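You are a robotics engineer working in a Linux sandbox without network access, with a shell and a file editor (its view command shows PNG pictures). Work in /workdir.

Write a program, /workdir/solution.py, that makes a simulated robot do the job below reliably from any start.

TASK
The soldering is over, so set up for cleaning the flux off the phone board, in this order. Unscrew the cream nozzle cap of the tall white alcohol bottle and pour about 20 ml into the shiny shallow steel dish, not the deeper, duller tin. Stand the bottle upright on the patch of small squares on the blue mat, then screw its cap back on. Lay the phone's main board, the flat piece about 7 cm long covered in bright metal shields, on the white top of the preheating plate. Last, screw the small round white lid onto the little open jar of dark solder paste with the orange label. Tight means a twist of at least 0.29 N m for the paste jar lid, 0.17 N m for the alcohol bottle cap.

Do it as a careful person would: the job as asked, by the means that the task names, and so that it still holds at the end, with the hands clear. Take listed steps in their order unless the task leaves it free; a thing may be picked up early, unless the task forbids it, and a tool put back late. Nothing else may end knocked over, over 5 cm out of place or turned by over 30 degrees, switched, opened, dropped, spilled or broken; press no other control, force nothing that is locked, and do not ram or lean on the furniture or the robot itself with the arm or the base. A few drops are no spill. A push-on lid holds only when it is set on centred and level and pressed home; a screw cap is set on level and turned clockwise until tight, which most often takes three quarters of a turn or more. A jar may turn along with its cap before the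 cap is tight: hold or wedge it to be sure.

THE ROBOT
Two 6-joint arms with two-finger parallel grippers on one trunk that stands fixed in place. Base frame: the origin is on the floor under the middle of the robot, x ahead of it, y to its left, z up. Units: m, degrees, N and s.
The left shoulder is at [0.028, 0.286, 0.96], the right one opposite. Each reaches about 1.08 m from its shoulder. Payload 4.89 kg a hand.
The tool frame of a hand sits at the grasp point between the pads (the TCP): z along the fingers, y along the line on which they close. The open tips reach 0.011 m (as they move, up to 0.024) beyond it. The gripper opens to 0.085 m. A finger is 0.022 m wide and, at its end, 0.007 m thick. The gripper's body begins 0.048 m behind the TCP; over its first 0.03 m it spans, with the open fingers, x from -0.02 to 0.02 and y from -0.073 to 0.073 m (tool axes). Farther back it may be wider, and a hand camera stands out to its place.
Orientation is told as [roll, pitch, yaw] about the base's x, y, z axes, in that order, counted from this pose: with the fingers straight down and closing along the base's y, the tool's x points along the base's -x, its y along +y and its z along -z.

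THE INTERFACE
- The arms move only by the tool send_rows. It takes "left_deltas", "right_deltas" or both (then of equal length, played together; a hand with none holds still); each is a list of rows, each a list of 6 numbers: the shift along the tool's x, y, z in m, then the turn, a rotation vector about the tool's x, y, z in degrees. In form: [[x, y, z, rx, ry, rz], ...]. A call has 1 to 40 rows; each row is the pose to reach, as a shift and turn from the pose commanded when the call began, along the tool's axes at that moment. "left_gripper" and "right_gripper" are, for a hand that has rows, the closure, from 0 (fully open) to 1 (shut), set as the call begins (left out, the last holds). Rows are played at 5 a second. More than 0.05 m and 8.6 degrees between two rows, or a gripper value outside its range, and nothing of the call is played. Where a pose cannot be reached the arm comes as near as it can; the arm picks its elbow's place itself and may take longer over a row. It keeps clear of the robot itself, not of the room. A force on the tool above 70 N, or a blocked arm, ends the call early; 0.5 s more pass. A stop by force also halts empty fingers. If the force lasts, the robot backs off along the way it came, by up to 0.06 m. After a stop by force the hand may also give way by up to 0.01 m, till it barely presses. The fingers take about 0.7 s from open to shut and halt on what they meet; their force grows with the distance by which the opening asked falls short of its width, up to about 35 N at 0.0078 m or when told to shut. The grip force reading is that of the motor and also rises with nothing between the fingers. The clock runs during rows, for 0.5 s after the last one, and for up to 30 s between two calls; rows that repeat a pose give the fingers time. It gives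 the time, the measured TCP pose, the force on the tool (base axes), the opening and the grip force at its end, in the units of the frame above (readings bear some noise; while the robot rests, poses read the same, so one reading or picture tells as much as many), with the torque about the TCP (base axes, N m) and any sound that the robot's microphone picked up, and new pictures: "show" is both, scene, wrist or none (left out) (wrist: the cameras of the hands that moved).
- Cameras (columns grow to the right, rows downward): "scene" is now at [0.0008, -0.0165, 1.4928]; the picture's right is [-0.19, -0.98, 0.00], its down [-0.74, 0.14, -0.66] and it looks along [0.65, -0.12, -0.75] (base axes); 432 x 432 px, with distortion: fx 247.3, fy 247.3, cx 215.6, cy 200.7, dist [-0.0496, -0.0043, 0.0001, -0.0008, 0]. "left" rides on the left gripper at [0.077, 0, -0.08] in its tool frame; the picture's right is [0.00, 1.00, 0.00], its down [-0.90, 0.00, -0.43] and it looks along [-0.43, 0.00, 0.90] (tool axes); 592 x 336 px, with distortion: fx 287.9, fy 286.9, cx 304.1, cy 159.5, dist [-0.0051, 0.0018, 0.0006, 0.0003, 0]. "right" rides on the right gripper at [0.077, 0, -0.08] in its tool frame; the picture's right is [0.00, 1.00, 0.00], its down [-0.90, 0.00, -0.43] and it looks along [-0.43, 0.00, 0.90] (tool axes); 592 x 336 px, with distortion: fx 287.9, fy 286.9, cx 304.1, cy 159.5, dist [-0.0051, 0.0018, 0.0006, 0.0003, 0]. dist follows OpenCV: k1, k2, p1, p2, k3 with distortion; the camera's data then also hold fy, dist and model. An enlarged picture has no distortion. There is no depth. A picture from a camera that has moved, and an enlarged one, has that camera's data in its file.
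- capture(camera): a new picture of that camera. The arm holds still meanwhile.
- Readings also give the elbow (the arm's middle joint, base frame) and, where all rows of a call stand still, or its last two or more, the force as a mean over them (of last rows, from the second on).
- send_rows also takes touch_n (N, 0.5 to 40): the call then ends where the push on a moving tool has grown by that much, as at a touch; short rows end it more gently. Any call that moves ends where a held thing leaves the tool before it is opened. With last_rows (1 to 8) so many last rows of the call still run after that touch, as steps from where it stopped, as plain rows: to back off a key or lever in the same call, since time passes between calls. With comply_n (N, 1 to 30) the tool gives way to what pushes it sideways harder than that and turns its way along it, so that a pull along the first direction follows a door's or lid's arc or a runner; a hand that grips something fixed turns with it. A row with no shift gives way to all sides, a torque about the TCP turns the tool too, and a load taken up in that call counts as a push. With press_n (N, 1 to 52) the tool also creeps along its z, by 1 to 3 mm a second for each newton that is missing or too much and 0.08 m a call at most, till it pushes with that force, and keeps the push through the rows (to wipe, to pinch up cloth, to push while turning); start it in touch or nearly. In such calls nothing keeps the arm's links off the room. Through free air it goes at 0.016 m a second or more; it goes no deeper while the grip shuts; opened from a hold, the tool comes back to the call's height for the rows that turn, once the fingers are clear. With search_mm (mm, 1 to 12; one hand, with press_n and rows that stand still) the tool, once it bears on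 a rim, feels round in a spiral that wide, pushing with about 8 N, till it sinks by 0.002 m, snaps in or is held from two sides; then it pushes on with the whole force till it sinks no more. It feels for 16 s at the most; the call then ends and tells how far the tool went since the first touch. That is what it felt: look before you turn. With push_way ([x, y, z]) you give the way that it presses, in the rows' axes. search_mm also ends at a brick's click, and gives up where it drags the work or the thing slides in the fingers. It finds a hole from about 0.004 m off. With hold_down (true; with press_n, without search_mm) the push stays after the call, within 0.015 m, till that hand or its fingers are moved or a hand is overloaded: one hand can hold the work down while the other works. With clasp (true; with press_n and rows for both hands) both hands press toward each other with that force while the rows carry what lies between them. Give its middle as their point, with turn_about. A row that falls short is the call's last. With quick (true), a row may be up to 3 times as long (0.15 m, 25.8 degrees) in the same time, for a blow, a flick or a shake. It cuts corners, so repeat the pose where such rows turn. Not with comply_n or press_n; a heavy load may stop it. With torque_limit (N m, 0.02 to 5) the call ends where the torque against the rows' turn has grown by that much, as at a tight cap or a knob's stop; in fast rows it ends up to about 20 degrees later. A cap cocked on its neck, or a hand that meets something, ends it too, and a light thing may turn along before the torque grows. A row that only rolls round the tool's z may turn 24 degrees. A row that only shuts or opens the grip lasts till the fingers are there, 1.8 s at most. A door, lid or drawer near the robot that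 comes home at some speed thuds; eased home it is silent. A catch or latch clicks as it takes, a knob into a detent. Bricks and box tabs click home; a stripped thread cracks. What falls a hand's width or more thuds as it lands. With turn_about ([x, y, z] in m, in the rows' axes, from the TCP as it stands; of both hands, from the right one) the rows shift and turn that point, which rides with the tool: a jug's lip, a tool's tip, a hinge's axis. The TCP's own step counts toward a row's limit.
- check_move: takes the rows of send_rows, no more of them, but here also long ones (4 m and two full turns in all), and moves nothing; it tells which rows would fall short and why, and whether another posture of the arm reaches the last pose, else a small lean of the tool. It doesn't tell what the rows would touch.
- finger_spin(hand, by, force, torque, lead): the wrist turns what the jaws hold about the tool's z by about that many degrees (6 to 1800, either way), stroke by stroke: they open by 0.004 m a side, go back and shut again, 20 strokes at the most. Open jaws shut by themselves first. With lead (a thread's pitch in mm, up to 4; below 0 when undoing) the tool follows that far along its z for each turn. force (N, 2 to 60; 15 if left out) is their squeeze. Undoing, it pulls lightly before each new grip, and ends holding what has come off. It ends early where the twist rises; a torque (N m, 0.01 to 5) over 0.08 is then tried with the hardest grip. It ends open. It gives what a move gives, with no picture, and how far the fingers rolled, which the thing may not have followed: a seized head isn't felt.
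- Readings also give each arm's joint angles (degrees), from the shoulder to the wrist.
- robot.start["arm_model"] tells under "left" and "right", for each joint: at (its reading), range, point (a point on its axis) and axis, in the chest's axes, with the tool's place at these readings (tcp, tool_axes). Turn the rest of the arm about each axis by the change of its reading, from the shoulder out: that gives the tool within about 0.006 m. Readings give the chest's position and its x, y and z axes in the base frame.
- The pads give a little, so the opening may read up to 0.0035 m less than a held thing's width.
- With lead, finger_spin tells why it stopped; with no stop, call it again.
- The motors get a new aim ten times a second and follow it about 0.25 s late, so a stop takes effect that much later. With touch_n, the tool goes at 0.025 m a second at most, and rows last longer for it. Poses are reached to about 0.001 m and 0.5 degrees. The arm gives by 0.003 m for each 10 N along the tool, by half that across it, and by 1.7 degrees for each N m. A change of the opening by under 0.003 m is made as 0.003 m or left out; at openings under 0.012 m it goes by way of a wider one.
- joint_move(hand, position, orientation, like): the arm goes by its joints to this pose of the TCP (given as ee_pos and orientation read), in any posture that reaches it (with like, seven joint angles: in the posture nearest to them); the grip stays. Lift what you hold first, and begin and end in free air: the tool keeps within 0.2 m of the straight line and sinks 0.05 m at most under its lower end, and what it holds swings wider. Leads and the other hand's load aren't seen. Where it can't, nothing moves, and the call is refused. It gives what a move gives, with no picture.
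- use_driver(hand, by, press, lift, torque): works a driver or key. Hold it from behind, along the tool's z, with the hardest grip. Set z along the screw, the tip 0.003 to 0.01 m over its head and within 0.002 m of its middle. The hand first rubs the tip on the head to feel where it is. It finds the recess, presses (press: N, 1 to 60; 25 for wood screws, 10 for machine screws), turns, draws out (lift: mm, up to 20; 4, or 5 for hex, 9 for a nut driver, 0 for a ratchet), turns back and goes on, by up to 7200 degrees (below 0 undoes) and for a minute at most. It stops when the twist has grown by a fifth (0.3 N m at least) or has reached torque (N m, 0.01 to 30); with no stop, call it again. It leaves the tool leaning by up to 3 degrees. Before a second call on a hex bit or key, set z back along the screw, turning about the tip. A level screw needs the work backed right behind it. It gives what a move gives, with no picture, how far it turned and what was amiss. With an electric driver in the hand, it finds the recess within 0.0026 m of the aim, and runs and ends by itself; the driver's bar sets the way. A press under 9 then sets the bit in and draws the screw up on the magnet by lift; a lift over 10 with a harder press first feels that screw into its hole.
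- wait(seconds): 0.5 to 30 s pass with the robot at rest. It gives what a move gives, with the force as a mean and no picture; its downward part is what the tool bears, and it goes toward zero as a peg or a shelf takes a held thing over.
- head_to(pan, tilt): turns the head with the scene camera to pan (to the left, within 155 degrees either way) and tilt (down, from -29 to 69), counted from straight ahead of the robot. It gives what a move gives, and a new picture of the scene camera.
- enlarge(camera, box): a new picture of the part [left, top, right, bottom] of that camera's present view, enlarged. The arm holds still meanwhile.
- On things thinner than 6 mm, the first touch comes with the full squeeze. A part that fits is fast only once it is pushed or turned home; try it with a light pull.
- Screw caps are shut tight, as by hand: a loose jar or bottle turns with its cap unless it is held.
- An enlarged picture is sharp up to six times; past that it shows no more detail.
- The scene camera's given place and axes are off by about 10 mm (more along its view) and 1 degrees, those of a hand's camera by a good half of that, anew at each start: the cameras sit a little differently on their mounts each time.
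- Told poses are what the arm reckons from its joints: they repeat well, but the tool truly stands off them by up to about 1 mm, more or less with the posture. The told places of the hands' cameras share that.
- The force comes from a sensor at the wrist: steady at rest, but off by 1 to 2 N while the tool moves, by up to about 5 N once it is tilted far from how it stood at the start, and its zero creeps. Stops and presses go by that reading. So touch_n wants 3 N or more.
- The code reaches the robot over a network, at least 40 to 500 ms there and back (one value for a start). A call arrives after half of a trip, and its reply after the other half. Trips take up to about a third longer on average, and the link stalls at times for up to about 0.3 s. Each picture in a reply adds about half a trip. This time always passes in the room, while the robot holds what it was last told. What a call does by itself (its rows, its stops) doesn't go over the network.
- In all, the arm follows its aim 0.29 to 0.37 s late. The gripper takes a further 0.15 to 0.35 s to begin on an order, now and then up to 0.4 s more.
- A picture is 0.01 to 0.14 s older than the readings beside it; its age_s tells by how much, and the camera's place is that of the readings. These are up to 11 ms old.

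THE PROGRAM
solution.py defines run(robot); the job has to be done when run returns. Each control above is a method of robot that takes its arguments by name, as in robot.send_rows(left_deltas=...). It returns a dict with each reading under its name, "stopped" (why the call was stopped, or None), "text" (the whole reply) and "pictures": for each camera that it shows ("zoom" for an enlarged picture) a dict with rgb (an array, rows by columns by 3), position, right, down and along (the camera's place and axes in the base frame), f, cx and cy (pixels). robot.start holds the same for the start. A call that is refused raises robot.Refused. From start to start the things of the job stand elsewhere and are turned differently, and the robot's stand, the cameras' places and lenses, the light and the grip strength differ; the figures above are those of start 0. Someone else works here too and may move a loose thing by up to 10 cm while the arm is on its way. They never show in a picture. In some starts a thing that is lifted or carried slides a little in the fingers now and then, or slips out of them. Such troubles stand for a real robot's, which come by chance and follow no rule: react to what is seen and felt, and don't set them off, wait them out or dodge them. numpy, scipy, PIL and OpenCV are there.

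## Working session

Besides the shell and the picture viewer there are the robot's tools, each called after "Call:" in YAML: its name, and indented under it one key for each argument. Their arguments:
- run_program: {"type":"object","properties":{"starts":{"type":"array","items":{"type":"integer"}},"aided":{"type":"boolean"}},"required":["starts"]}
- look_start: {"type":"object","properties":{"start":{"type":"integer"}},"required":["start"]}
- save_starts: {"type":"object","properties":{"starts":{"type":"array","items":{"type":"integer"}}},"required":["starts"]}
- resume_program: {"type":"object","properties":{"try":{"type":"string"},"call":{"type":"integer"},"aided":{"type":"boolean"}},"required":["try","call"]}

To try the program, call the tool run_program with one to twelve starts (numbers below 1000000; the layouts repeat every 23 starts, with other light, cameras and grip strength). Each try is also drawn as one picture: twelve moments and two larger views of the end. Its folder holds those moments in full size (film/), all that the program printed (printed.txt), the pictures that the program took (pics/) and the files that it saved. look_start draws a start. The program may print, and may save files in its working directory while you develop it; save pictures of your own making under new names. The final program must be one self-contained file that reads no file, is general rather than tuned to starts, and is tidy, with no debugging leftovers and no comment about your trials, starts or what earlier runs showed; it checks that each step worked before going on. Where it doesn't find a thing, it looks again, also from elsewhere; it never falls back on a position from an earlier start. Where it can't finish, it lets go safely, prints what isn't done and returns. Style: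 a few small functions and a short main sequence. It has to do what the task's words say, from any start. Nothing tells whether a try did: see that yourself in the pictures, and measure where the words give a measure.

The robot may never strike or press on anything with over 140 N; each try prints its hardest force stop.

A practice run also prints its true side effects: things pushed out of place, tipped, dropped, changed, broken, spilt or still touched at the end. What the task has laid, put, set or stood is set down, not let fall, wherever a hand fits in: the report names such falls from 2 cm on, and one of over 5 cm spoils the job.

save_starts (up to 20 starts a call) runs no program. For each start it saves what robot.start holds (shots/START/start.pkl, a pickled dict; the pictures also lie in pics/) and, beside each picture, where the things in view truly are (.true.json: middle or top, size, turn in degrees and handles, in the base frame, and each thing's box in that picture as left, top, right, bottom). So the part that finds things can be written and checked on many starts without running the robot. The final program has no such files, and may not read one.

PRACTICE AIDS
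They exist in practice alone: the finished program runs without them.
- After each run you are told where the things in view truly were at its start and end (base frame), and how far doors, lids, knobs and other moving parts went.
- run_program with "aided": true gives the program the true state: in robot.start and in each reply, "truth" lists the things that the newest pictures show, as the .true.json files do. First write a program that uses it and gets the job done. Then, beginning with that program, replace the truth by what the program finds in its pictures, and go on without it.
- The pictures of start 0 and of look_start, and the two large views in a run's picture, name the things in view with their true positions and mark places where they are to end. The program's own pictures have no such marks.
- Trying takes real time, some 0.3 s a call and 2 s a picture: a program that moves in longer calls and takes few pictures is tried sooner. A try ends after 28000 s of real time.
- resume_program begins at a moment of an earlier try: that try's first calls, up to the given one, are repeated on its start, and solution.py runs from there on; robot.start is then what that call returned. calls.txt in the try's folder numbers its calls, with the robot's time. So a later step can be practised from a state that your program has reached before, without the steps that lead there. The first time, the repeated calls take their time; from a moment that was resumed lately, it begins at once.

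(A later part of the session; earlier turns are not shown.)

```bash
cd /workdir; sed -n 1,520p solution.py
```

```text
"""Sets a repair bench up for cleaning the flux off a phone board.

Units are metres and degrees, in the base frame. A hand's attitude is its bearing (the way its
camera side faces, and its fingers when they are not upright) and its dip (of the fingers below
level). Things are found by fitting their outlines to the pictures of the hand cameras.
"""
import itertools
from collections import namedtuple
from contextlib import suppress
from functools import partial

import cv2
import numpy as np
from scipy.spatial.transform import Rotation

X, Y, Z = np.eye(3)
TABLE, MAT, PLATE = 0.750, 0.753, 0.829
CRUISE = 0.95
DOWN, SIDEWAYS = 90, 24
BOTTLE_WIDTH, CAP_WIDTH, BOARD_WIDTH, LID_WIDTH, JAR_WIDTH = 0.038, 0.0245, 0.0385, 0.0355, 0.033
MOUTH_HEIGHT, LID_GRIP = 0.106, 0.049
CAP_TWIST, LID_TWIST = 0.17, 0.29
DOSE, ML_PER_METRE, ML_PER_DEGREE = 20, 3420, 3.5

Kind = namedtuple('Kind', 'like level enough turns spacing', defaults=[(0,), 0.004])
Seat = namedtuple('Seat', 'dip foot')


class Trouble(Exception):
    """A step did not work."""


class Setback(Trouble):
    """A thing has slipped or been moved; the step can be begun anew."""


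def check(condition, complaint, trouble=Trouble):
    if not condition:
        raise trouble(complaint)


def persist(step, bench):
    """Does a step, beginning it anew after a setback."""
    for _ in range(3):
        with suppress(Setback):
            return step(bench)
    return step(bench)


# ---------------------------------------------------------------- geometry

def at(place, z):
    return np.array([place[0], place[1], z])


def apart(a, b):
    """The level distance between two places, or from the nearest of several places to one."""
    return np.linalg.norm((a - b)[..., :2], axis=-1).min()


def heading(bearing):
    angle = np.radians(bearing)
    return np.stack([np.cos(angle), np.sin(angle), 0 * angle], -1)


def bearing_of(way):
    return np.degrees(np.arctan2(way[1], way[0]))


def tool_axes(orientation):
    return Rotation.from_euler('xyz', orientation, degrees=True).as_matrix() * [-1, 1, -1]


def hand_axes(bearing, dip):
    return tool_axes([0, 90 - dip, bearing - 180])


# ---------------------------------------------------------------- seeing

CAMERA_PLACE = np.array([0.077, 0, -0.08])
CAMERA_AXES = np.array([[0, 1, 0], [-0.9026, 0, -0.4305], [-0.4305, 0, 0.9026]])
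LIGHT, RED, BLUE = np.array([[1 / 3, 1 / 3, 1 / 3], [1, -1, 0], [0, -1, 1]])
ROUND = heading(np.arange(0, 360, 10))


class View:
    """A hand camera's picture, read at points of the room."""

    def __init__(self, picture, tool, mount=np.zeros(6), white=200):
        self.picture, self.tool = picture, tool
        axes = tool[1] @ Rotation.from_rotvec(-mount[3:]).as_matrix()
        self.eye = tool[0] + axes @ (CAMERA_PLACE - mount[:3])
        self.axes = CAMERA_AXES @ axes.T
        self.rgb = cv2.GaussianBlur(np.float32(picture['rgb'] / white), (0, 0), 0.8)

    def pixel_size(self, point):
        return np.linalg.norm(point - self.eye) / self.picture['f']

    def pixels(self, points):
        lens = self.picture
        seen = (points - self.eye) @ self.axes.T
        x, y = (np.clip(seen[..., i] / np.maximum(seen[..., 2], 1e-3), -2, 2) for i in (0, 1))
        k1, k2, p1, p2, _ = lens.get('dist', np.zeros(5))
        r2 = x * x + y * y
        scale = 1 + r2 * (k1 + r2 * k2) + 2 * (p1 * y + p2 * x)
        return (lens['f'] * (x * scale + p2 * r2) + lens['cx'],
                lens.get('fy', lens['f']) * (y * scale + p1 * r2) + lens['cy'])

    def colour(self, points):
        u, v = (np.float32(a).reshape(-1, points.shape[-2]) for a in self.pixels(points))
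        return cv2.remap(self.rgb, u, v, cv2.INTER_LINEAR, borderValue=[np.nan] * 3).reshape(points.shape)

    def step(self, points, outward):
        """The colour inside an outline less the colour outside it."""
        return np.nan_to_num(self.colour(points - outward) - self.colour(points + outward))

    def shade(self, points):
        """Mean lightness, redness and blueness of each set of points."""
        rgb = self.colour(points).mean(1)
        light = rgb @ LIGHT
        return light, rgb @ RED / (light + 0.03), rgb @ BLUE / (light + 0.03)

    def ring(self, places, radius, top, bottom=None):
        """The outline of an upright cylinder, or a level circle, over each place."""
        centres = places[:, None, :3]
        far = ((centres - self.eye) * ROUND).sum(-1, keepdims=True) > -radius
        return centres + radius * ROUND + np.where(far, top, top if bottom is None else bottom) * Z


def soft(x, scale):
    return x / np.hypot(x, scale)


def ramp(x, zero, one):
    return np.nan_to_num(np.clip((x - zero) / (one - zero), 0, 1))


def polygon(lines, places, spacing):
    """Points and outward normals along lines of clockwise corners (mm), laid at each [x, y, z, turn]."""
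    sides = [(np.array(a), np.subtract(b, a)) for corners in lines for a, b in zip(corners, corners[1:])]
    marks = np.array([(a + t * d, [-d[1], d[0]] / np.hypot(*d)) for a, d in sides
                      for t in np.linspace(0, 1, int(np.hypot(*d) / spacing) + 2)[1:-1]])
    turned = marks @ np.stack([heading(places[:, 3]), heading(places[:, 3] + 90)], 1)[:, None]
    return places[:, None, :3] + turned[:, :, 0] / 1000, turned[:, :, 1]


def creamy(view, points):
    """The share of each set of points that has the colour of the nozzle cap."""
    light, red, blue = view.shade(points[:, None])
    return (ramp(light, 0.3, 0.45) * ramp(np.abs(blue + 0.085), 0.06, 0.035) * ramp(np.abs(red), 0.09, 0.05)).mean(1)


def like_cap(view, places, gap, base=0):
    """The cream collar and nozzle of the upright cap."""
    places = places[:, :3] + base * Z
    edge = soft(-view.step(view.ring(places, 0.0122, 0.013, 0), max(gap, 0.001) * ROUND) @ BLUE, 0.02).mean(1)
    return edge * creamy(view, view.ring(places, 0.007, 0.011)) * creamy(view, view.ring(places, 0.001, 0.032))


def like_fallen_cap(view, places, gap):
    """The cap on its side, with its collar at the place and its nozzle toward the turn."""
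    axis = 0.934 * heading(places[:, 3:]) - 0.358 * Z
    along = np.r_[-6:7:2, 11:34:4][:, None] / 1000
    radius = np.where(along < 0.007, 0.0122, 0.0088 - 0.193 * along)
    spine = places[:, None, :3] + 0.0137 * Z + along * axis
    side = np.cross(axis, spine - view.eye)
    side /= np.linalg.norm(side, axis=-1, keepdims=True)
    edges = [-view.step(spine + radius * way, max(gap, 0.001) * way) @ BLUE for way in (side, -side)]
    return soft(np.array(edges), 0.02).mean(2).min(0) * creamy(view, (spine + radius * Z)[:, 2:])


def like_mouth(view, places, gap):
    """The thin bright rim of the open bottle."""
    inner, rim, outer = (view.colour(view.ring(places, 0.009 + side * max(gap, 0.001), MOUTH_HEIGHT)) @ LIGHT
                         for side in (-1, 0, 1))
    return np.nan_to_num(soft(rim - inner, 0.05) + soft(rim - outer, 0.05)).mean(1) / 2


def like_dish(view, places, gap):
    """A wide, low rim round a steel-blue floor."""
    rim = view.ring(places, 0.0352, 0.028)
    across, along = (np.abs(view.step(rim, gap * way) @ LIGHT) for way in (ROUND, np.cross(Z, ROUND)))
    _, red, blue = view.shade(view.ring(places, 0.014, 0.017))
    return soft(across - along, 0.08).mean(1) * ramp(-red, 0.005, 0.025) * ramp(blue - red, 0.3, 0.2)


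def like_jar(view, places, gap):
    """Dark paste inside a white rim."""
    paste, rim = (view.colour(view.ring(places, r, 0.031)) for r in (0.0137 - gap, 0.0137 + min(gap, 0.001)))
    light, _, _ = view.shade(view.ring(places, 0.008, 0.031))
    return soft(np.nan_to_num(rim - paste) @ X, 0.25).mean(1) * ramp(light, 0.5, 0.3)


def like_lid(view, places, gap, top=0.007):
    """A round thing with a white top on the blue mat."""
    edge = soft(view.step(view.ring(places, 0.0177, top, 0), gap * ROUND) @ RED, 0.15).mean(1)
    light, red, _ = view.shade(view.ring(places, 0.009, top))
    return edge * ramp(light, 0.5, 0.7) * ramp(np.abs(red), 0.15, 0.08)


def like_board(view, places, gap):
    """The dark parts of the board: its tabs and what lies between the shields."""
    points, outward = polygon([
        [(-17.8, -26), (-17.8, 0.8), (7, 0.8), (7, 11), (19.3, 10.8), (18.8, -6.3), (5, -6.3), (5, -24.5),
         (13.8, -26), (13.8, -31), (-14, -29.5)],
        [(7.3, 19.3), (7.3, 28.3), (19.3, 26.7), (18.8, 19.3), (7.3, 19.3)],
        [(-19.5, 25.3), (-19.5, 31), (-12.5, 31), (-12.5, 25)]], places, 4)
    return soft(-view.step(points + 0.0015 * Z, gap * outward) @ Z, 0.2).mean(1)


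def like_patch(view, places, gap):
    """The end of the blue mat that bears the patch of small squares."""
    points, outward = polygon([[(147, 60), (147, -60), (-143, -60), (-143, 60)]], places, 15)
    return soft(-view.step(points, gap * outward) @ RED, 0.1).mean(1)


def like_plate(view, places, gap):
    """The white top of the preheating plate."""
    points, outward = polygon([[(-58, -98), (-58, 98), (58, 98), (58, -98), (-58, -98)]], places, 15)
    light, _, _ = view.shade(view.ring(places, 0.045, 0))
    return soft(view.step(points, gap * outward) @ LIGHT, 0.05).mean(1) * ramp(light, 0.6, 0.8)


KINDS = {
    'patch': Kind(like_patch, MAT, 0.4),
    'lid': Kind(like_lid, MAT, 0.48),
    'jar': Kind(like_jar, MAT, 0.55),
    'closed jar': Kind(partial(like_lid, top=0.033), MAT, 0.48),
    'cap': Kind(like_cap, MAT, 0.6),
    'fallen cap': Kind(like_fallen_cap, MAT, 0.6, range(0, 360, 15)),
    'bottle': Kind(partial(like_cap, base=0.095), TABLE, 0.58),
    'mouth': Kind(like_mouth, TABLE, 0.45, spacing=0.0012),
    'dish': Kind(like_dish, TABLE, 0.5),
    'board': Kind(like_board, TABLE, 0.5, range(0, 360, 15)),
    'plate': Kind(like_plate, PLATE, 0.5),
}


def climb(score, guess, basis, steps):
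    """Improves a guess on ever finer grids along the rows of basis."""
    grid = np.array(list(itertools.product(range(-3, 4), repeat=len(basis)))) @ basis
    for step in steps:
        tries = guess + grid * step
        scores = score(tries, step)
        guess = tries[np.argmax(scores)]
    return guess, scores.max()


def search(kind, views, centre, span):
    """The [x, y, z, turn] within span of centre where the two best views agree most, and how well."""
    def score(places, step):
        parts = np.array_split(places, len(places) // 4000 + 1)
        each = [np.concatenate([kind.like(view, part, max(step, 0.0005, 1.2 * view.pixel_size(centre)))
                                for part in parts]) for view in views]
        return np.sort(each, 0)[-2:].mean(0)

    turning = len(kind.turns) > 1
    spacing = kind.spacing if turning else min(kind.spacing, span / 5)
    shifts = np.arange(-span, span, spacing)
    places = np.array(list(itertools.product(shifts, shifts, [0], kind.turns))) + np.r_[centre, 0]
    scores = score(places, 0.75 * spacing)
    basis = np.diag([1, 1, 0, 2000])[[0, 1, 3] if turning else [0, 1]]
    found = []
    for _ in range(4):
        guess = places[np.argmax(scores)]
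        scores[np.linalg.norm((places - guess) * [1, 1, 0, 0.0003], axis=1) < 2.5 * spacing] = -1
        found.append(climb(score, guess, basis, spacing * np.array([0.38, 0.18, 0.08, 0.03])))
    return max(found, key=lambda result: result[1])


def fit_mount(views):
    """How the camera sits on its mount (shift and turn), from the outline of the open fingers."""
    edges = [([10, 43.5, 9.3], [10, 48.5, 9.3], [0.8, 0, 0.6]), ([11, 49.3, 3], [11, 49.3, 7], Y),
             ([-4, 42.5, 11], [5, 42.5, 11], -Y), ([-10.5, 42.5, -12], [-10.5, 42.5, 3], -Y)]
    points = np.concatenate([np.linspace(a, b, 6) / 1000 for a, b, _ in edges])
    normals = np.repeat([normal for _, _, normal in edges], 6, axis=0)
    points, normals = (np.concatenate([a, a * [1, -1, 1]]) for a in (points, normals))
    tcp, axes = views[0].tool
    brightest = View(dict(views[0].picture, rgb=np.max([view.picture['rgb'] for view in views], 0)), (tcp, axes))

    def score(mounts, step):
        moved = points + mounts[:, None, :3] + np.cross(mounts[:, None, 3:], points)
        return soft(-brightest.step(tcp + moved @ axes.T, max(step, 0.0005) * normals @ axes.T) @ LIGHT, 0.2).mean(1)

    basis = np.array([[0.8, 0, 0.6, 0, 0, 0], [0, 1, 0, 0, 0, 0], [-1.2, 0, 1.6, 0, 0, 0], [0, 0, 0, -3, 0, 4]])
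    return climb(score, np.zeros(6), basis, 0.004 * 0.7 ** np.arange(12))[0]


def fit_white(views):
    """The colour in which a camera shows the white bench."""
    rgb = np.concatenate([view.picture['rgb'][::4, ::4].reshape(-1, 3) for view in views]) + 1.0
    grey = rgb[(rgb.max(1) < 245) & (rgb.max(1) < 1.25 * rgb.min(1))]
    white = grey[grey[:, 1] > np.percentile(grey[:, 1], 70)]
    return np.median(white[:, 1]) * np.median(white / white[:, 1:2], 0)


def liquid_level(view, dish):
    """The height up to which the alcohol tints the far wall of the dish."""
    heights = np.arange(0.005, 0.024, 0.0001)[:, None, None]
    wall = heading(bearing_of(dish - view.eye) + np.r_[-45:-10, 10:45])
    _, red, blue = view.shade(dish + wall * (0.0318 + 0.085 * heights) + heights * Z)
    fall = np.convolve(blue - red, np.repeat([-1, 0, 1], [12, 1, 12]), 'valid')
    return heights.ravel()[12 + np.argmax(fall)]


# ---------------------------------------------------------------- moving

class Link:
    """The robot, with its latest readings and the pose that each hand was last told."""

    def __init__(self, robot):
        self.robot, self.readings = robot, dict(robot.start)
        self.told = {hand: self.pose(hand) for hand in ('left', 'right')}

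    def pose(self, hand):
        return np.array(self.readings[f'{hand}_ee_pos']), tool_axes(self.readings[f'{hand}_orientation'])

    def arrived(self, hand):
        shift, turn = (np.linalg.norm(told - read) for told, read in zip(self.told[hand], self.pose(hand)))
        return shift < 0.006 and turn < 0.08

    def call(self, control, **arguments):
        reply = getattr(self.robot, control)(**arguments)
        self.readings.update(reply)
        return reply

    def resume(self, hand):
        """A stop leaves both hands wherever their loads have bent them to, so the idle one is sent back."""
        idle = 'left' if hand == 'right' else 'right'
        self.told[hand] = self.pose(hand)
        if self.readings['stopped']:
            kept, self.told[idle] = self.told[idle], self.pose(idle)
            self.play(idle, [kept])

    def play(self, hand, poses, **options):
        """Plays poses as rows; true if a touch that was asked for ended them."""
        origin, axes = self.told[hand]
        rows = [np.r_[axes.T @ (place - origin), Rotation.from_matrix(axes.T @ turned).as_rotvec(degrees=True)].tolist()
                for place, turned in poses]
        stopped = self.call('send_rows', **{f'{hand}_deltas': rows}, **options)['stopped']
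        if not stopped:
            self.told[hand] = poses[-1]
            if not self.arrived(hand):
                self.call('wait', seconds=1)
            check(self.arrived(hand), f'the {hand} arm fell short')
            return False
        self.resume(hand)
        if 'left the tool' in stopped:
            raise Setback(stopped)
        check('as much as was asked' in stopped, stopped)
        return True


class Arm:
    """One arm with its gripper and camera."""

    def __init__(self, link, hand):
        self.link, self.hand = link, hand
        self.side = 1 if hand == 'left' else -1
        self.mount, self.white = np.zeros(6), 200
        self.last_grasp = None

    def read(self, name):
        return np.array(self.link.readings[f'{self.hand}_{name}'])

    @property
    def place(self):
        return self.link.told[self.hand][0]

    @property
    def bearing(self):
        lowest = -25 if self.hand == 'left' else 5
        return (bearing_of(self.link.told[self.hand][1][:, 1]) + 90 - lowest) % 360 + lowest

    @property
    def dip(self):
        up, _, along = self.link.told[self.hand][1][2]
        return np.degrees(np.arctan2(-along, up))

    def side_bearing(self, place):
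        """The bearing at which the arm reaches a place from the side with its wrist high and straight."""
        way = place[:2] - [0.06, 0.42 * self.side]
        swing = np.degrees(np.arccos(min(1, 0.355 / np.hypot(*way))))
        if self.hand == 'left':
            return bearing_of(way) - swing + 360
        return max(bearing_of(way) + swing - 15, 180 - 200 * place[0])

    def follow(self, poses, **options):
        return self.link.play(self.hand, poses, **options)

    def move(self, place=None, bearing=None, dip=None, pace=0.04, swing=7, **options):
        """Goes straight, by at most pace and swing a row; what is left out stays as it is."""
        start = np.r_[self.place, self.bearing, self.dip]
        end = np.r_[self.place if place is None else place, self.bearing if bearing is None else bearing,
                    self.dip if dip is None else dip]
        rows = int(max(np.linalg.norm((end - start)[:3]) / pace, np.linalg.norm((end - start)[3:]) / swing)) + 1
        poses = [(pose[:3], hand_axes(*pose[3:])) for pose in np.linspace(start, end, rows + 1)[1:]]
        return any(self.follow(poses[first:first + 40], **options) for first in range(0, rows, 40))

    def lift_to(self, z, pace=0.02):
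        if z > self.place[2] + 0.001:
            self.move(at(self.place, z), pace=pace)

    def travel(self, place, bearing=None, dip=None, pace=0.04):
        """Goes up, across and, feeling its way, down."""
        self.lift_to(place[2])
        above = at(place, self.place[2])
        self.move(above, bearing, dip, pace)
        if self.move(place, pace=0.01, touch_n=10):
            self.move(above)
            raise Setback(f'the {self.hand} hand has met something on its way down')

    def touch_down(self, expected):
        """Lowers the hand till it bears; gives how far above the expected height that is."""
        if not self.move(at(self.place, expected + 0.01), pace=0.005, touch_n=5):
            self.move(at(self.place, expected - 0.012), pace=0.001, touch_n=4)
        return self.place[2] - expected

    def feel_in(self):
        """Feels round with a held cap till it has sunk over the neck, and ends in a light touch."""
        start = self.place
        self.link.call('send_rows', **{f'{self.hand}_deltas': [[0] * 6] * 3}, press_n=6, search_mm=5)
        self.link.resume(self.hand)
        check(self.move(self.place - 0.006 * Z, pace=0.001, touch_n=3), 'the cap does not bear on the neck')
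        self.move(at(start, self.place[2]))

    def withdraw(self):
        """Opens the fingers and draws the hand back along them."""
        self.grip(min(self.read('grip_width') + 0.022, 0.085))
        self.move(self.place - 0.085 * hand_axes(self.bearing, self.dip)[:, 2], pace=0.015)

    def park(self):
        self.lift_to(CRUISE)
        self.move([0.52, 0.38 * self.side, 1.04], 180, DOWN)

    def grip(self, width):
        self.follow([self.link.told[self.hand]], **{f'{self.hand}_gripper': float(1 - width / 0.085)})

    def holds(self, width=None):
        """Whether the fingers squeeze a thing, of that width if one is given."""
        opening = self.read('grip_width')
        return self.read('finger_force') > 5 and (opening > 0.005 if width is None else abs(opening - width) < 0.002)

    def check_hold(self, width=None):
        check(self.holds(width), f'the {self.hand} hand has no proper hold', Setback)

    def grasp(self, width, squeeze=0.012):
        self.last_grasp = self.place, self.bearing, self.dip
        self.grip(width - squeeze)
        self.check_hold(width)

    def look(self, box=None):
        """A view from the hand's camera, of an enlarged part if a box is given."""
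        if box is None:
            picture = self.link.call('capture', camera=self.hand)['pictures'][self.hand]
        else:
            picture = self.link.call('enlarge', camera=self.hand, box=box)['pictures']['zoom']
        return View(picture, self.link.pose(self.hand), self.mount, self.white)

    def look_from(self, place, bearing=None, dip=None):
        self.move(place, bearing, dip)
        self.move()
        return self.look()

    def look_about(self, place):
        self.lift_to(CRUISE)
        return [self.look_from(at(place, 1.02) + 0.06 * heading(way)) for way in range(0, 360, 90)]


# ---------------------------------------------------------------- finding things

class Bench:
    """The two arms, and where each thing was last seen."""

    def __init__(self, robot):
        link = Link(robot)
        self.left, self.right = Arm(link, 'left'), Arm(link, 'right')
        self.places, self.turns = {}, {}
        self.arm_offset, self.first_level = np.zeros(3), None

    def ground(self, place):
        """The place set down on the mat or on the bare bench, whichever is under it."""
        x, y, _ = place - self.places['patch']
        return at(place, MAT if abs(x) < 0.145 and y > -0.06 else TABLE)

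    def spot(self, name, views, centre, span, ease=1):
        """Notes the thing's place if the views show it near centre."""
        kind = KINDS[name]
        found, score = search(kind, views, centre, span)
        if score < ease * kind.enough:
            return False
        self.places[name], self.turns[name] = found[:3], found[3]
        return True

    def survey(self, arm, names):
        """Calibrates an arm's camera and finds the things on its half of the bench."""
        views = []
        stations = [(0.5, 0.2, 90), (0.52, 0.18, 70), (0.5, 0.02, 70),
                    (0.52, 0, 90), (0.62, 0.04, 110), (0.64, 0.16, 110)]
        for bearing in (180, 140, 220):
            views += [arm.look_from([x, y * arm.side, 1.04], bearing, dip) for x, y, dip in stations]
            arm.mount, arm.white = fit_mount(views), fit_white(views)
            views = [View(view.picture, view.tool, arm.mount, arm.white) for view in views]
            names = [name for name in names if not self.spot(
                name, views, np.array([0.8 if name == 'plate' else 0.55, 0.11 * arm.side, KINDS[name].level]), 0.2)]
            if not names:
                break
        arm.park()
        check(not names, f'not found: {", ".join(names)}')

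    def find(self, arm, name):
        """Finds a thing again from where the hand is, else from several places higher up."""
        last, views = self.places[name], [arm.look()]
        if not (self.spot(name, views, last, 0.012) or self.spot(name, views, last, 0.13)):
            check(self.spot(name, arm.look_about(arm.place), last, 0.2), f'the {name} is not to be seen')
        self.places[name] = self.ground(self.places[name])
        return self.places[name]

    def approach(self, arm, name, bearing, dip, stations):
        """Brings the hand to a thing by stations (back, up), following it if it has been moved."""
```

```bash
cd /workdir; sed -n 520,1000p solution.py
```

```text
        """Brings the hand to a thing by stations (back, up), following it if it has been moved."""
        def station(back, up):
            return self.places[name] - back * heading(bearing()) + up * Z

        def arrives(back, up):
            bumped = arm.move(station(back, up), bearing(), pace=0.01, touch_n=10)
            return not bumped and self.spot(name, [arm.look()], self.places[name], 0.008, ease=0.7)

        for _ in range(5):
            expected, first = self.places[name], station(*stations[0])
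            if apart(np.linspace(arm.place, first), self.places['bottle']) < 0.085:
                arm.lift_to(0.92)
            arm.travel(first, bearing(), dip)
            if apart(self.find(arm, name), expected) > 0.015:
                continue
            if all(arrives(*stop) for stop in stations[1:]):
                arm.move(station(*stations[-1]), bearing())
                return self.places[name]
        raise Trouble(f'the hand could not get to the {name}')


# ---------------------------------------------------------------- threads

def unscrew(arm, width, middle):
    """Turns a cap off stroke by stroke, till a light pull lifts it."""
    for _ in range(10):
        arm.grasp(width)
        arm.move(arm.place + 0.0007 * Z, middle + 45, swing=6)
        seat = arm.place
        if not arm.move(seat + 0.008 * Z, pace=0.001, touch_n=4):
            return
        arm.move(seat)
        arm.grip(width + 0.009)
        arm.move(bearing=middle - 45)
    raise Trouble('the cap does not come off')


def regrip(arm, width, bearing, height=None):
    """Lets go of a cap and takes it again at another bearing."""
    arm.move(at(arm.place, arm.read('ee_pos')[2]))
    arm.grip(width + 0.009)
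    arm.move(at(arm.place, height or arm.place[2]), bearing)
    arm.grasp(width)


def screw(arm, width, sweep, strokes, twist, height=None):
    """Turns a cap down in strokes, up to a twist; gives the twist reached and the turn made."""
    first, slack, felt, turned = arm.bearing, arm.read('torque')[2], 0, 0
    for stroke in range(strokes):
        if stroke:
            regrip(arm, width, first, height)
        while arm.bearing > first - sweep + 1 and felt < twist:
            step = min(15 if felt < 0.08 else 5, arm.bearing - first + sweep)
            arm.move(at(arm.place, arm.read('ee_pos')[2] - 0.002), arm.bearing - step, swing=5)
            felt, turned = max(felt, arm.read('torque')[2] - slack), turned + step
        if felt >= twist:
            break
    return felt, turned


# ---------------------------------------------------------------- the job

def take_bottle(bench, name='bottle'):
    """Takes the standing bottle from the side with the right hand."""
    right = bench.right
    right.grip(0.065)
    bench.approach(right, name, lambda: right.side_bearing(bench.places[name]), SIDEWAYS,
                   [(0.1, 0.17), (0.07, 0.09), (0.008, 0.056)])
    right.grasp(BOTTLE_WIDTH)


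def unscrew_cap(bench):
    """Unscrews the cap with the left hand, which keeps it till it goes back on."""
    left, right = bench.left, bench.right
    left.grip(CAP_WIDTH + 0.012)
    bottle = bench.approach(left, 'bottle', lambda: right.bearing - 45, DOWN, [(0, 0.22), (0, 0.165), (0, 0.12)])
    with suppress(Setback):
        unscrew(left, CAP_WIDTH, right.bearing)
    with suppress(Setback):
        left.travel(at(bottle + 0.12 * heading(right.bearing), 0.97))
    if bench.spot('mouth', [right.look()], bottle, 0.006):
        bench.arm_offset = bottle - bench.places['mouth']
    else:
        check(left.holds(), 'the cap is still on the bottle', Setback)


def stand_cap_up(bench):
    """Lays the fallen cap where the bottle first stood, facing away from the arm, and then tips it upright."""
    left, spot = bench.left, bench.places['bottle']
    facing = left.side_bearing(spot)
    for back, first_dip, last_dip in [(0, DOWN, DOWN), (-0.006, 120, 35)]:
        left.grip(CAP_WIDTH + 0.008)
        cap = bench.approach(left, 'fallen cap', lambda: (bench.turns['fallen cap'] - 120) % 180 + 120, first_dip,
                             [(back, 0.12), (back, 0.07)])
        left.move(at(left.place, cap[2] + 0.026), pace=0.01, touch_n=10)
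        left.grasp(CAP_WIDTH, squeeze=0.005)
        left.travel(spot + 0.075 * Z, (facing + left.bearing - bench.turns['fallen cap']) % 360, last_dip)
        left.touch_down(spot[2] + 0.024)
        left.grip(CAP_WIDTH + 0.012)
        bench.places['fallen cap'] = bench.places['cap'] = spot
        bench.turns['fallen cap'] = facing


def fetch_cap(bench):
    """Takes the bottle out of the way, looks for the cap on the clear part of the bench, and picks it up."""
    left, right = bench.left, bench.right
    clear, aside = bench.places['patch'] - 0.07 * Y, at(bench.places['bottle'] - 0.22 * Y, TABLE + 0.12)
    left.grip(0.085)
    left.park()
    right.travel(aside, right.side_bearing(aside), SIDEWAYS, pace=0.025)
    views = left.look_about(clear + 0.1 * Y) + left.look_about(clear - 0.08 * Y)
    if bench.spot('fallen cap', views, clear, 0.2):
        stand_cap_up(bench)
    else:
        check(bench.spot('cap', views, clear, 0.2), 'the cap has fallen and is not to be seen')
    left.grip(CAP_WIDTH + 0.012)
    cap = bench.approach(left, 'cap', lambda: 180, DOWN, [(0, 0.125), (0, 0.07)])
    left.move(cap + 0.0275 * Z, pace=0.01, touch_n=10)
    left.grasp(CAP_WIDTH)


def regain(bench):
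    """Takes up the open bottle or its cap again if it has slipped from the fingers."""
    left, right = bench.left, bench.right
    if not right.holds(BOTTLE_WIDTH):
        bench.places['mouth'] = bench.ground(right.place)
        take_bottle(bench, 'mouth')
    if not left.holds():
        fetch_cap(bench)


def bottle_seat(arm):
    """The dip at which the held bottle is upright, and its foot in tool axes: it may have slid in the fingers."""
    arm.check_hold(BOTTLE_WIDTH)
    picture, fits = arm.look().picture, []
    for dip in range(SIDEWAYS - 4, SIDEWAYS + 17, 4):
        axes = hand_axes(0, dip)
        view = View(picture, (np.zeros(3), axes), arm.mount, arm.white)
        for drop in np.arange(0.05, 0.09, 0.001):
            foot, score = search(KINDS['mouth'], [view], np.array([0.005, 0, -drop]), 0.012)
            fits.append((score, Seat(dip, axes.T @ foot[:3])))
    score, seat = max(fits, key=lambda fit: fit[0])
    check(score > KINDS['mouth'].enough, 'the bottle does not sit right in the fingers')
    return seat


def pouring_pose(dish, seat, bearing, tilt):
    """The hand's pose that tips the bottle by tilt with its lip over the dish and its body clear of the rim."""
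    lip = seat.foot + hand_axes(0, seat.dip).T @ [0.009, 0, MOUTH_HEIGHT]
    rise = max((MOUTH_HEIGHT + 0.018) * np.cos(np.radians(tilt)), 0) + 0.0105 * np.sin(np.radians(tilt))
    axes = hand_axes(bearing, seat.dip + tilt)
    return dish + (0.047 + rise) * Z - axes @ lip, axes


def tip_bottle(arm, dish, seat, tilt, rest=0):
    now = arm.dip - seat.dip
    tilts = np.linspace(now, tilt, int(abs(tilt - now) / 6) + 3)
    poses = [pouring_pose(dish, seat, arm.bearing, step) for step in tilts]
    arm.follow(poses + poses[-1:] * rest)


def gauge(bench, dish, box):
    """How many millilitres more the dish holds than when it was first gauged."""
    view = bench.left.look(box)
    seen = bench.spot('dish', [view], dish, 0.008, ease=0.7)
    check(seen and apart(bench.places['dish'], dish) < 0.006, 'the dish has moved', Setback)
    level = liquid_level(view, dish)
    bench.first_level = bench.first_level or level
    return (level - bench.first_level) * ML_PER_METRE


def line_up(bench):
    """Brings the bottle over the dish and the left camera beside it; gives a way to tip and a way to gauge."""
    left, right = bench.left, bench.right
    for _ in range(4):
        dish = bench.places['dish']
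        bearing = left.side_bearing(dish + 0.2 * Y)
        left.travel(at(dish - 0.21 * heading(bearing), 0.97), bearing, SIDEWAYS)
        bearing = right.side_bearing(dish)
        right.lift_to(TABLE + 0.1)
        seat = bottle_seat(right)
        right.travel(pouring_pose(dish, seat, bearing, 0)[0], bearing, seat.dip, pace=0.025)
        left.move(at(left.place, 0.835), pace=0.025)
        tip = partial(tip_bottle, right, dish, bottle_seat(right))
        tip(40)
        seen = bench.find(left, 'dish')
        if apart(seen, dish) < 0.02 and left.place[2] < 0.9:
            u, v = left.look().pixels(seen + 0.02 * Z + 0.045 * np.r_[ROUND + 0.25 * Z, ROUND])
            box = [int(u.min()), max(int(v.min()), 0), int(u.max()), int(v.max())]
            bench.spot('dish', [left.look(box)], seen, 0.008)
            return tip, partial(gauge, bench, bench.places['dish'], box)
        tip(0)
    raise Trouble('the bottle could not be brought over the dish')


def pour(bench):
    """Tips the bottle in ever smaller steps till the level in the dish has risen by the dose."""
    regain(bench)
    (tip, poured), tilt = line_up(bench), 50
    try:
        while tilt < 118 and (missing := DOSE - poured()) > 1.5:
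            tilt += np.clip(missing / ML_PER_DEGREE, 0.5, 3)
            tip(tilt, rest=12)
        tip(40)
        amount = poured()
    finally:
        tip(0)
    print(f'Poured about {amount:.0f} ml.')
    check(amount > 0.8 * DOSE, 'too little has gone into the dish')


def stand_bottle(bench):
    """Stands the bottle where the patch leaves the hands most room, and holds it there."""
    left, right = bench.left, bench.right
    patch = bench.places['patch']
    regain(bench)
    left.lift_to(CRUISE)
    right.lift_to(MAT + 0.1)
    left.look_from(at(patch + 0.05 * Y, 0.98), 90, DOWN)
    others = np.array([bench.find(left, 'jar'), bench.find(left, 'lid'), bench.places['board']])
    left.move(at(patch + 0.12 * Y, 0.98))
    spots = [patch + [x, -0.018, 0] for x in np.linspace(-0.058, 0.058, 21)]
    spot = max(spots, key=lambda s: min(0.11, apart(others, s)) - 0.05 * apart(s, patch))
    bearing = right.side_bearing(spot)
    for height in (0.065, 0.035):
        seat = bottle_seat(right)
        standing = spot - hand_axes(bearing, seat.dip) @ seat.foot
        right.travel(standing + height * Z, bearing, seat.dip, pace=0.025)
    if abs(right.touch_down(standing[2])) > 0.006:
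        right.travel(at(spot - 0.12 * Y, MAT + 0.1), pace=0.025)
        raise Setback('the bottle does not come down on the patch')
    right.grip(BOTTLE_WIDTH + 0.008)
    check(bench.spot('mouth', [right.look()], spot, 0.025), 'the bottle does not stand by itself', Setback)
    right.move(bench.places['mouth'] - 0.008 * heading(bearing) + 0.056 * Z, dip=SIDEWAYS, pace=0.008)
    right.grasp(BOTTLE_WIDTH)
    check(bench.spot('mouth', [right.look()], bench.places['mouth'], 0.008), 'the bottle leans', Setback)
    check(apart(bench.places['mouth'], spot) < 0.007, 'the bottle stands off its spot', Setback)


def cap_bottle(bench):
    """Screws the cap tight while the right hand holds the bottle, and lets both go."""
    left, right = bench.left, bench.right
    if not left.holds():
        stand_bottle(bench)
    bottle = bench.places['mouth'] + bench.arm_offset
    left.travel(bottle + 0.15 * Z, right.bearing + 45, DOWN)
    left.check_hold()
    left.touch_down(bottle[2] + 0.124)
    left.feel_in()
    regrip(left, CAP_WIDTH, right.bearing + 45, bottle[2] + 0.1225)
    twist, turned = screw(left, CAP_WIDTH, sweep=90, strokes=7, twist=1.6 * CAP_TWIST)
    if twist < 1.15 * CAP_TWIST or turned < 150:
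        unscrew(left, CAP_WIDTH, right.bearing)
        raise Setback('the cap does not screw down tight')
    print(f'Tightened the cap to {twist:.2f} N m.')
    left.grip(0.04)
    left.park()
    right.withdraw()
    check(bench.spot('bottle', [right.look()], bottle, 0.008), 'the bottle does not stand with its cap on')
    right.lift_to(CRUISE)


def free_lane(bench):
    """Where the board can be slid sideways to, and on to the front edge from, well clear of the dish."""
    board, patch = bench.places['board'], bench.places['patch']

    def merit(corner):
        way = np.r_[np.linspace(board, corner), np.linspace(corner, corner - 0.3 * X)]
        return min(apart(way, bench.places['dish']), 0.08) - 0.01 * apart(corner, board)

    return max((np.array([board[0], patch[1] - y, TABLE]) for y in np.arange(0.12, 0.34, 0.005)), key=merit)


def feel_edge(bench):
    """How far ahead the front edge of the bench is, felt with the fingers."""
    right = bench.right
    right.grip(0.048)
    right.travel(np.array([bench.places['patch'][0] - 0.18, free_lane(bench)[1], TABLE + 0.012]), 180, DOWN)
    check(right.move(right.place + 0.035 * X, pace=0.002, touch_n=4), 'the edge of the bench is not to be felt')
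    edge = right.place[0] + 0.011
    right.move(right.place - 0.01 * X)
    return edge


def slide_board(bench, edge):
    """Slides the board, too thin to be lifted off the bench, till its wide end stands out over the edge."""
    right = bench.right
    for _ in range(10):
        right.grip(0.048)
        board = bench.approach(right, 'board', lambda: (bench.turns['board'] - 60) % 180 + 150, DOWN,
                               [(0, 0.11), (0, 0.06), (0, 0.032)])
        bearing = right.bearing + (240 - bench.turns['board']) % 360 - 150
        if abs(board[0] - edge - 0.013) < 0.003 and abs(bearing - right.bearing) < 6:
            return board
        corner = free_lane(bench)
        if abs(right.touch_down(board[2] + 0.021)) < 0.004:
            with suppress(Setback):
                right.move(right.place + 0.001 * Z)
                right.grip(BOARD_WIDTH + 0.004)
                right.grip(BOARD_WIDTH - 0.0008)
                right.move(bearing=min(bearing, 335), swing=5)
                for goal in [corner, [edge + 0.013, corner[1]]] * int(bearing < 335):
                    right.move(at(goal, right.place[2]), pace=0.008)
            bench.places['board'] = at(right.place, TABLE)
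    raise Trouble('the board does not slide to the edge')


def carry_board(bench, edge):
    """Takes the board by the end that stands out over the edge and lays it on the plate."""
    right, plate = bench.right, bench.places['plate']
    board = slide_board(bench, edge)
    right.travel(np.array([edge - 0.0135, board[1], TABLE + 0.014]), 180)
    right.grasp(BOARD_WIDTH, squeeze=0.006)
    right.lift_to(TABLE + 0.033, pace=0.007)
    right.move(right.place + [0.02, 0, 0.025], pace=0.015)
    right.check_hold()
    right.travel(plate + 0.08 * Z, dip=105, pace=0.03)
    right.check_hold()
    right.move(plate + [-0.025, 0, 0.036], dip=82, pace=0.01)
    right.touch_down(plate[2] + 0.024)


def lay_board(bench):
    """Carries the board to the plate, again if it is not seen lying there."""
    right, plate = bench.right, bench.places['plate']
    edge = feel_edge(bench)
    for _ in range(4):
        with suppress(Setback):
            carry_board(bench, edge)
        bench.places['board'] = at(np.minimum(right.place, plate + [-0.22, 1, 0]), TABLE)
        right.grip(0.055)
        right.lift_to(CRUISE)
        if bench.spot('board', [right.look_from(at(plate, CRUISE), 180, DOWN)], plate, 0.035):
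            return right.park()
    raise Trouble('the board is not on the plate')


def off_bottle(bench, name):
    """A bearing at which the left hand, over a thing, turns its camera and its fingers away from the bottle."""
    return np.clip((bearing_of(bench.places[name] - bench.places['bottle']) + 30) % 360 - 30, 20, 280)


def start_lid(bench):
    """Sets the lid on the jar and turns it till its thread holds, so that the jar comes up with it."""
    left = bench.left
    if not left.holds():
        left.grip(LID_WIDTH + 0.012)
        bench.approach(left, 'lid', lambda: off_bottle(bench, 'lid'), DOWN, [(0, 0.19), (0, 0.07), (0, 0.0242)])
        left.grasp(LID_WIDTH, squeeze=0.003)
    for miss in (0, 0, 0.002, -0.002, 0.004, -0.004):
        jar = bench.approach(left, 'jar', lambda: off_bottle(bench, 'jar') + 15, DOWN, [(0.006, 0.105)] * 2)
        left.check_hold(LID_WIDTH)
        left.move(at(jar + miss * heading(left.bearing), left.place[2]))
        if abs(left.touch_down(jar[2] + 0.051)) < 0.006:
            left.grasp(LID_WIDTH)
            screw(left, LID_WIDTH, sweep=30, strokes=6, twist=LID_TWIST, height=jar[2] + LID_GRIP)
            with suppress(Setback):
                left.lift_to(jar[2] + 0.095, pace=0.008)
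                left.move(left.place - 0.006 * heading(left.bearing))
            if not bench.spot('jar', [left.look()], jar, 0.012, ease=0.7):
                return
    raise Trouble('the lid does not take on the jar')


def retake_jar(bench):
    """Picks the jar up by its lid again and brings it back over its place."""
    left = bench.left
    bench.places['closed jar'] = bench.ground(left.place)
    left.grip(LID_WIDTH + 0.012)
    jar = bench.approach(left, 'closed jar', lambda: off_bottle(bench, 'closed jar'), DOWN, [(0, 0.19), (0, 0.1)])
    left.travel(jar + LID_GRIP * Z)
    left.grasp(LID_WIDTH)
    left.lift_to(CRUISE)
    left.travel(at(bench.places['jar'], jar[2] + 0.095), off_bottle(bench, 'jar'), pace=0.02)


def way_past_bottle(bench):
    """The way from the jar's place to one that the right arm can reach clear of the bottle and the plate."""
    jar, bottle, patch = (bench.places[name] for name in ('jar', 'bottle', 'patch'))
    along, nearer = heading(bench.right.side_bearing(jar) + np.array([6, 96]))
    gap = (jar - bottle) @ nearer
    side = -1 if gap < 0 and bottle[0] < patch[0] + 0.008 else 1
    detour = [bottle + 0.11 * along] if side * gap < 0 else []
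    return [jar, *detour, jar + (0.11 * side - gap) * nearer]


def hold_jar(bench):
    """Takes the jar, which hangs from its lid in the left hand, in the right hand as well."""
    left, right = bench.left, bench.right
    right.withdraw()
    right.park()
    if not left.holds():
        retake_jar(bench)
    for place in way_past_bottle(bench)[1:]:
        left.move(at(place, left.place[2]), pace=0.02)
    bearing = right.side_bearing(left.place) + 6
    left.move(bearing=bearing + 40)
    right.grip(JAR_WIDTH + 0.022)
    right.travel(left.place - 0.1 * heading(bearing) - 0.01 * Z, bearing, 22)
    right.move(left.place - 0.011 * heading(bearing) - 0.043 * Z, pace=0.012, touch_n=10)
    right.grasp(JAR_WIDTH)


def tighten_lid(bench):
    """Screws the lid tight against the right hand, and takes a fresh hold of it."""
    left, right = bench.left, bench.right
    right.check_hold(JAR_WIDTH)
    if not left.holds(LID_WIDTH):
        regrip(left, LID_WIDTH, right.bearing + 40, left.place[2] - 0.004)
    twist, _ = screw(left, LID_WIDTH, sweep=80, strokes=7, twist=1.4 * LID_TWIST)
    check(twist > 1.15 * LID_TWIST, 'the lid does not get tight')
    print(f'Tightened the lid to {twist:.2f} N m.')
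    regrip(left, LID_WIDTH, right.bearing - 5)


def stand_jar(bench):
    """Stands the closed jar back in its place."""
    left, right, jar = bench.left, bench.right, bench.places['jar']
    right.withdraw()
    right.park()
    if left.holds():
        left.move(bearing=off_bottle(bench, 'jar'))
        for place in way_past_bottle(bench)[-2::-1]:
            left.move(at(place, left.place[2]), pace=0.02)
    else:
        retake_jar(bench)
    check(abs(left.touch_down(jar[2] + LID_GRIP)) < 0.008, 'the jar does not come down on the mat')
    left.grip(LID_WIDTH + 0.012)
    check(bench.spot('closed jar', [left.look_from(left.place + 0.06 * Z)], jar, 0.01), 'the jar does not look closed')
    left.park()


def look_round(bench):
    """Finds all the things of the job."""
    bench.left.park()
    bench.right.park()
    bench.survey(bench.left, ['patch', 'lid', 'jar'])
    bench.survey(bench.right, ['bottle', 'dish', 'board', 'plate'])


def let_go(arm):
    """Sets what the hand carries down where it took it, and takes the hand away."""
    if arm.holds() and not arm.move(arm.place - 0.005 * Z, pace=0.001, touch_n=4):
        place, bearing, dip = arm.last_grasp
        if apart(arm.place, place) > 0.01:
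            arm.move(arm.place + 0.04 * Z, dip=dip)
            arm.travel(at(place, CRUISE), bearing)
        arm.move(at(arm.place, TABLE + 0.014), pace=0.005, touch_n=5)
        check(arm.place[2] < place[2] + 0.02, 'the hand has met something on the way down')
    arm.withdraw()
    arm.park()


def run(robot):
    bench = Bench(robot)
    steps = [look_round, take_bottle, unscrew_cap, pour, stand_bottle, cap_bottle, lay_board,
             start_lid, hold_jar, tighten_lid, stand_jar]
    for done, step in enumerate(steps):
        try:
            persist(step, bench)
        except (Trouble, robot.Refused) as trouble:
            print(f'Stopped: {trouble}. Not done:', ', '.join(rest.__name__.replace('_', ' ') for rest in steps[done:]))
            for arm in sorted((bench.right, bench.left), key=Arm.holds):
                with suppress(Trouble, robot.Refused):
                    let_go(arm)
            return
    print('The bench is set up.')
```

```bash
cd /workdir; cmp solution.py dev/sol_039.py && echo same; sed -n 295,403p runs/040_start182/calls.txt | paste - - - - | cut -c1-160; cat dev/mk.sh; cat dev/L.py
```

```text
same
295 562.4 s send_rows	296 564.1 s send_rows	297 565.8 s send_rows	298 567.3 s send_rows
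299 568.4 s send_rows	300 569.8 s send_rows	301 571.9 s send_rows	302 573.4 s send_rows
303 575.1 s send_rows	304 576.5 s send_rows	305 577.6 s send_rows	306 579.1 s send_rows
307 581.0 s send_rows	308 582.8 s send_rows	309 584.5 s send_rows	310 586.0 s send_rows
311 588.1 s send_rows	312 589.2 s send_rows	313 589.3 s capture	314 590.9 s send_rows
315 593.0 s send_rows	316 594.5 s send_rows	317 596.0 s send_rows	318 597.8 s send_rows
319 599.3 s send_rows	320 600.4 s send_rows	321 600.6 s capture	322 601.8 s send_rows
323 603.3 s send_rows	324 604.4 s send_rows	325 604.5 s capture	326 606.1 s send_rows
327 607.1 s send_rows	328 607.3 s capture	329 608.9 s send_rows	330 610.0 s send_rows
331 610.2 s capture	332 611.8 s send_rows	333 612.8 s send_rows	334 613.0 s capture
335 614.9 s send_rows	336 619.0 s send_rows	337 619.2 s capture	338 623.8 s send_rows
339 624.0 s capture	340 625.1 s send_rows	341 626.2 s send_rows	342 629.1 s send_rows
343 635.0 s send_rows	344 637.5 s send_rows	345 639.1 s send_rows	346 644.1 s send_rows
347 645.4 s send_rows	348 649.1 s send_rows	349 650.8 s send_rows	350 654.6 s send_rows
351 663.6 s send_rows	352 668.2 s send_rows	353 674.1 s send_rows	354 675.6 s send_rows
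355 677.7 s send_rows	356 679.8 s send_rows	357 683.7 s send_rows	358 684.8 s send_rows
359 685.9 s send_rows	360 687.4 s send_rows	361 691.2 s send_rows	362 700.1 s send_rows
363 704.9 s send_rows	364 710.7 s send_rows	365 712.2 s send_rows	366 714.2 s send_rows
367 716.3 s send_rows	368 720.2 s send_rows	369 721.3 s send_rows	370 722.4 s send_rows
371 723.8 s send_rows	372 728.7 s send_rows	373 737.7 s send_rows	374 742.6 s send_rows
375 748.5 s send_rows	376 750.9 s send_rows	377 753.0 s send_rows	378 755.1 s send_rows
379 759.0 s send_rows	380 760.0 s send_rows	381 761.1 s send_rows	382 762.6 s send_rows
383 766.5 s send_rows	384 775.4 s send_rows	385 780.1 s send_rows	386 786.0 s send_rows
387 788.0 s send_rows	388 789.1 s send_rows	389 790.8 s send_rows	390 792.9 s send_rows
391 795.0 s send_rows	392 798.9 s send_rows	393 801.0 s send_rows	394 802.2 s send_rows
395 803.9 s send_rows	396 808.2 s send_rows	397 809.3 s send_rows	398 816.4 s send_rows
399 817.5 s send_rows	400 819.1 s send_rows	401 821.2 s send_rows	402 822.7 s send_rows
403 828.0 s send_rows			
#!/bin/bash
cd /workdir/dev; cat sol.py harness.py "$@" > /workdir/solution.py; python -c "import sys; sys.path.insert(0,'/workdir'); import solution"
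python /workdir/dev/names.py /workdir/solution.py
import pickle, glob, re, sys, numpy as np, json, cv2
from PIL import Image
from mont import mont
import sol
from sol import *
np.set_printoptions(precision=1, suppress=True, linewidth=220)
NAME=dict(patch='mat screw grid',lid='paste jar lid',jar='solder paste jar',bottle='alcohol bottle',mouth='alcohol bottle',dish='steel dipping dish',board='phone main board',plate='preheating plate top',cap='alcohol bottle cap'); NAME['fallen cap']=NAME['cap']; NAME['closed jar']=NAME['jar']
class Run:
    def __init__(s,d):
        s.d=d.rstrip('/'); s.id=s.d.split('/')[-1]; s.L=pickle.load(open(s.d+'/log.pkl','rb')); s.calls={e['n']:e for e in s.L if e['kind']=='call'}
        T={}; R={}
        for e in s.L:
            if e['kind']=='call':
                e['fresh']={t['name']:t for t in e.get('truth') or []}; T={**T,**e['fresh']}; R={**R,**{k:v for k,v in e.items() if k.startswith(('left_','right_')) or k=='t'}}
            e['T']=T; e['R']=R
        s.cal={}
        for e in s.L:
            if e['kind']=='mount': h=s.calls[e['n']]['args'].get('camera'); m=e['value']
            if e['kind']=='white': s.cal[h]=m,e['value']
    def pic(s,n):
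        f=sorted(glob.glob(f'{s.d}/pics/*.png'),key=lambda f:int(f.split('/')[-1].split('_')[0]))[3+[k for k,e in s.calls.items() if e['name'] in('capture','enlarge')].index(n)]; p=json.load(open(f[:-4]+'.json')); p['rgb']=np.array(Image.open(f).convert('RGB')); p['file']=f; return p
    def pose(s,n,h): R=s.calls[n]['R']; return np.array(R[h+'_ee_pos']),tool_axes(R[h+'_orientation'])
    def view(s,n): h=s.calls[n]['args']['camera']; return View(s.pic(n),s.pose(n,h),*s.cal[h])
    def of(s,kind,where='',name=None): return [e for e in s.L if e['kind']==kind and where in ' '.join(e.get('where',[])) and name in (None,e.get('name'))]
def tc(e,n):
    t=e['T'].get(NAME.get(n,n)); return np.full(3,np.nan) if t is None else np.array(t.get('centre',t.get('top')))
def runs(*pats): return [Run(d) for p in pats for d in sorted(glob.glob(f'/workdir/runs/{p}' if 'start' in p else f'/workdir/runs/{p}_*'),key=lambda d:(d.split('_')[0],int(d.split('start')[1]))) if glob.glob(d+'/log.pkl')]
def over(v,*P,k=2,box=None,g=.8):
    im=cv2.resize(np.uint8((v.picture['rgb']/255.)**g*255),None,fx=k,fy=k,interpolation=cv2.INTER_CUBIC)
    for Q,c in zip(P,[(255,0,0),(0,255,0),(255,255,0)]):
        for u,w in zip(*v.pixels(Q.reshape(-1,3))): cv2.circle(im,(int(u*k+k/2),int(w*k+k/2)),1,c,-1)
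    return im if box is None else im[box[1]*k:box[3]*k,box[0]*k:box[2]*k]
def line(e):
    if e['kind']=='search': return f"{e['n']} ? {e['name']} span {e['span']} err {(e['found'][:2]-tc(e,e['name'])[:2])*1000} turn {e['found'][3]:.0f} score {e['score']:.2f} cpu {e['cpu']:.1f}"
    if e['kind']!='call': return f"{e['n']} {e['kind']} {e['value']*1000 if e['kind'] in('mount','level') else e['value']}"
    a=e['args']; h='left' if 'left_deltas' in a else 'right' if 'right_deltas' in a else a.get('camera',a.get('hand','left')); R=e['R']
    o={k:round(v,2) for k,v in a.items() if isinstance(v,(int,float))}
    return f"{e['n']} t{R['t']:.0f} {[w for w in e['where'] if 'persist' not in w][0]} {e['where'][-1].split(':')[0]} {h[0]} {np.array(R[h+'_ee_pos'])*1000} {np.array(R[h+'_orientation'])} F{np.array(R[h+'_force'])} Tz {R[h+'_torque'][2]} w{R[h+'_grip_width']*1000:.1f}/{R[h+'_finger_force']} {o or ''} {(e.get('stopped') or '')[:22]}"
def short(t):
    for a,b in [('touch_n','tn'),('_gripper',''),('stopped in row','STOP'),(' play',''),("'",''),('[ ','['),(' ]',']')]: t=t.replace(a,b)
    return re.sub(' +',' ',t)
if __name__=='__main__':
    for r in runs(sys.argv[1]):
        print(r.id)
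        if sys.argv[2]=='s':
            for e in r.L:
                if e['kind'] not in('call','exc'): print(line(e))
        else:
            a,b=map(int,sys.argv[2:4])
            if a<0: a,b=len(r.calls)+a,9999
            for e in r.L:
                if a<=e['n']<=b and e['kind']!='exc':
                    print(short(line(e)))
                    for n in sys.argv[4:]:
                        t=e.get('fresh',{}).get(NAME[n])
                        if t and e['name']!='send_rows': print('      ',n,np.array(t['centre'])*1000,t.get('yaw'),t.get('tilt'))
```

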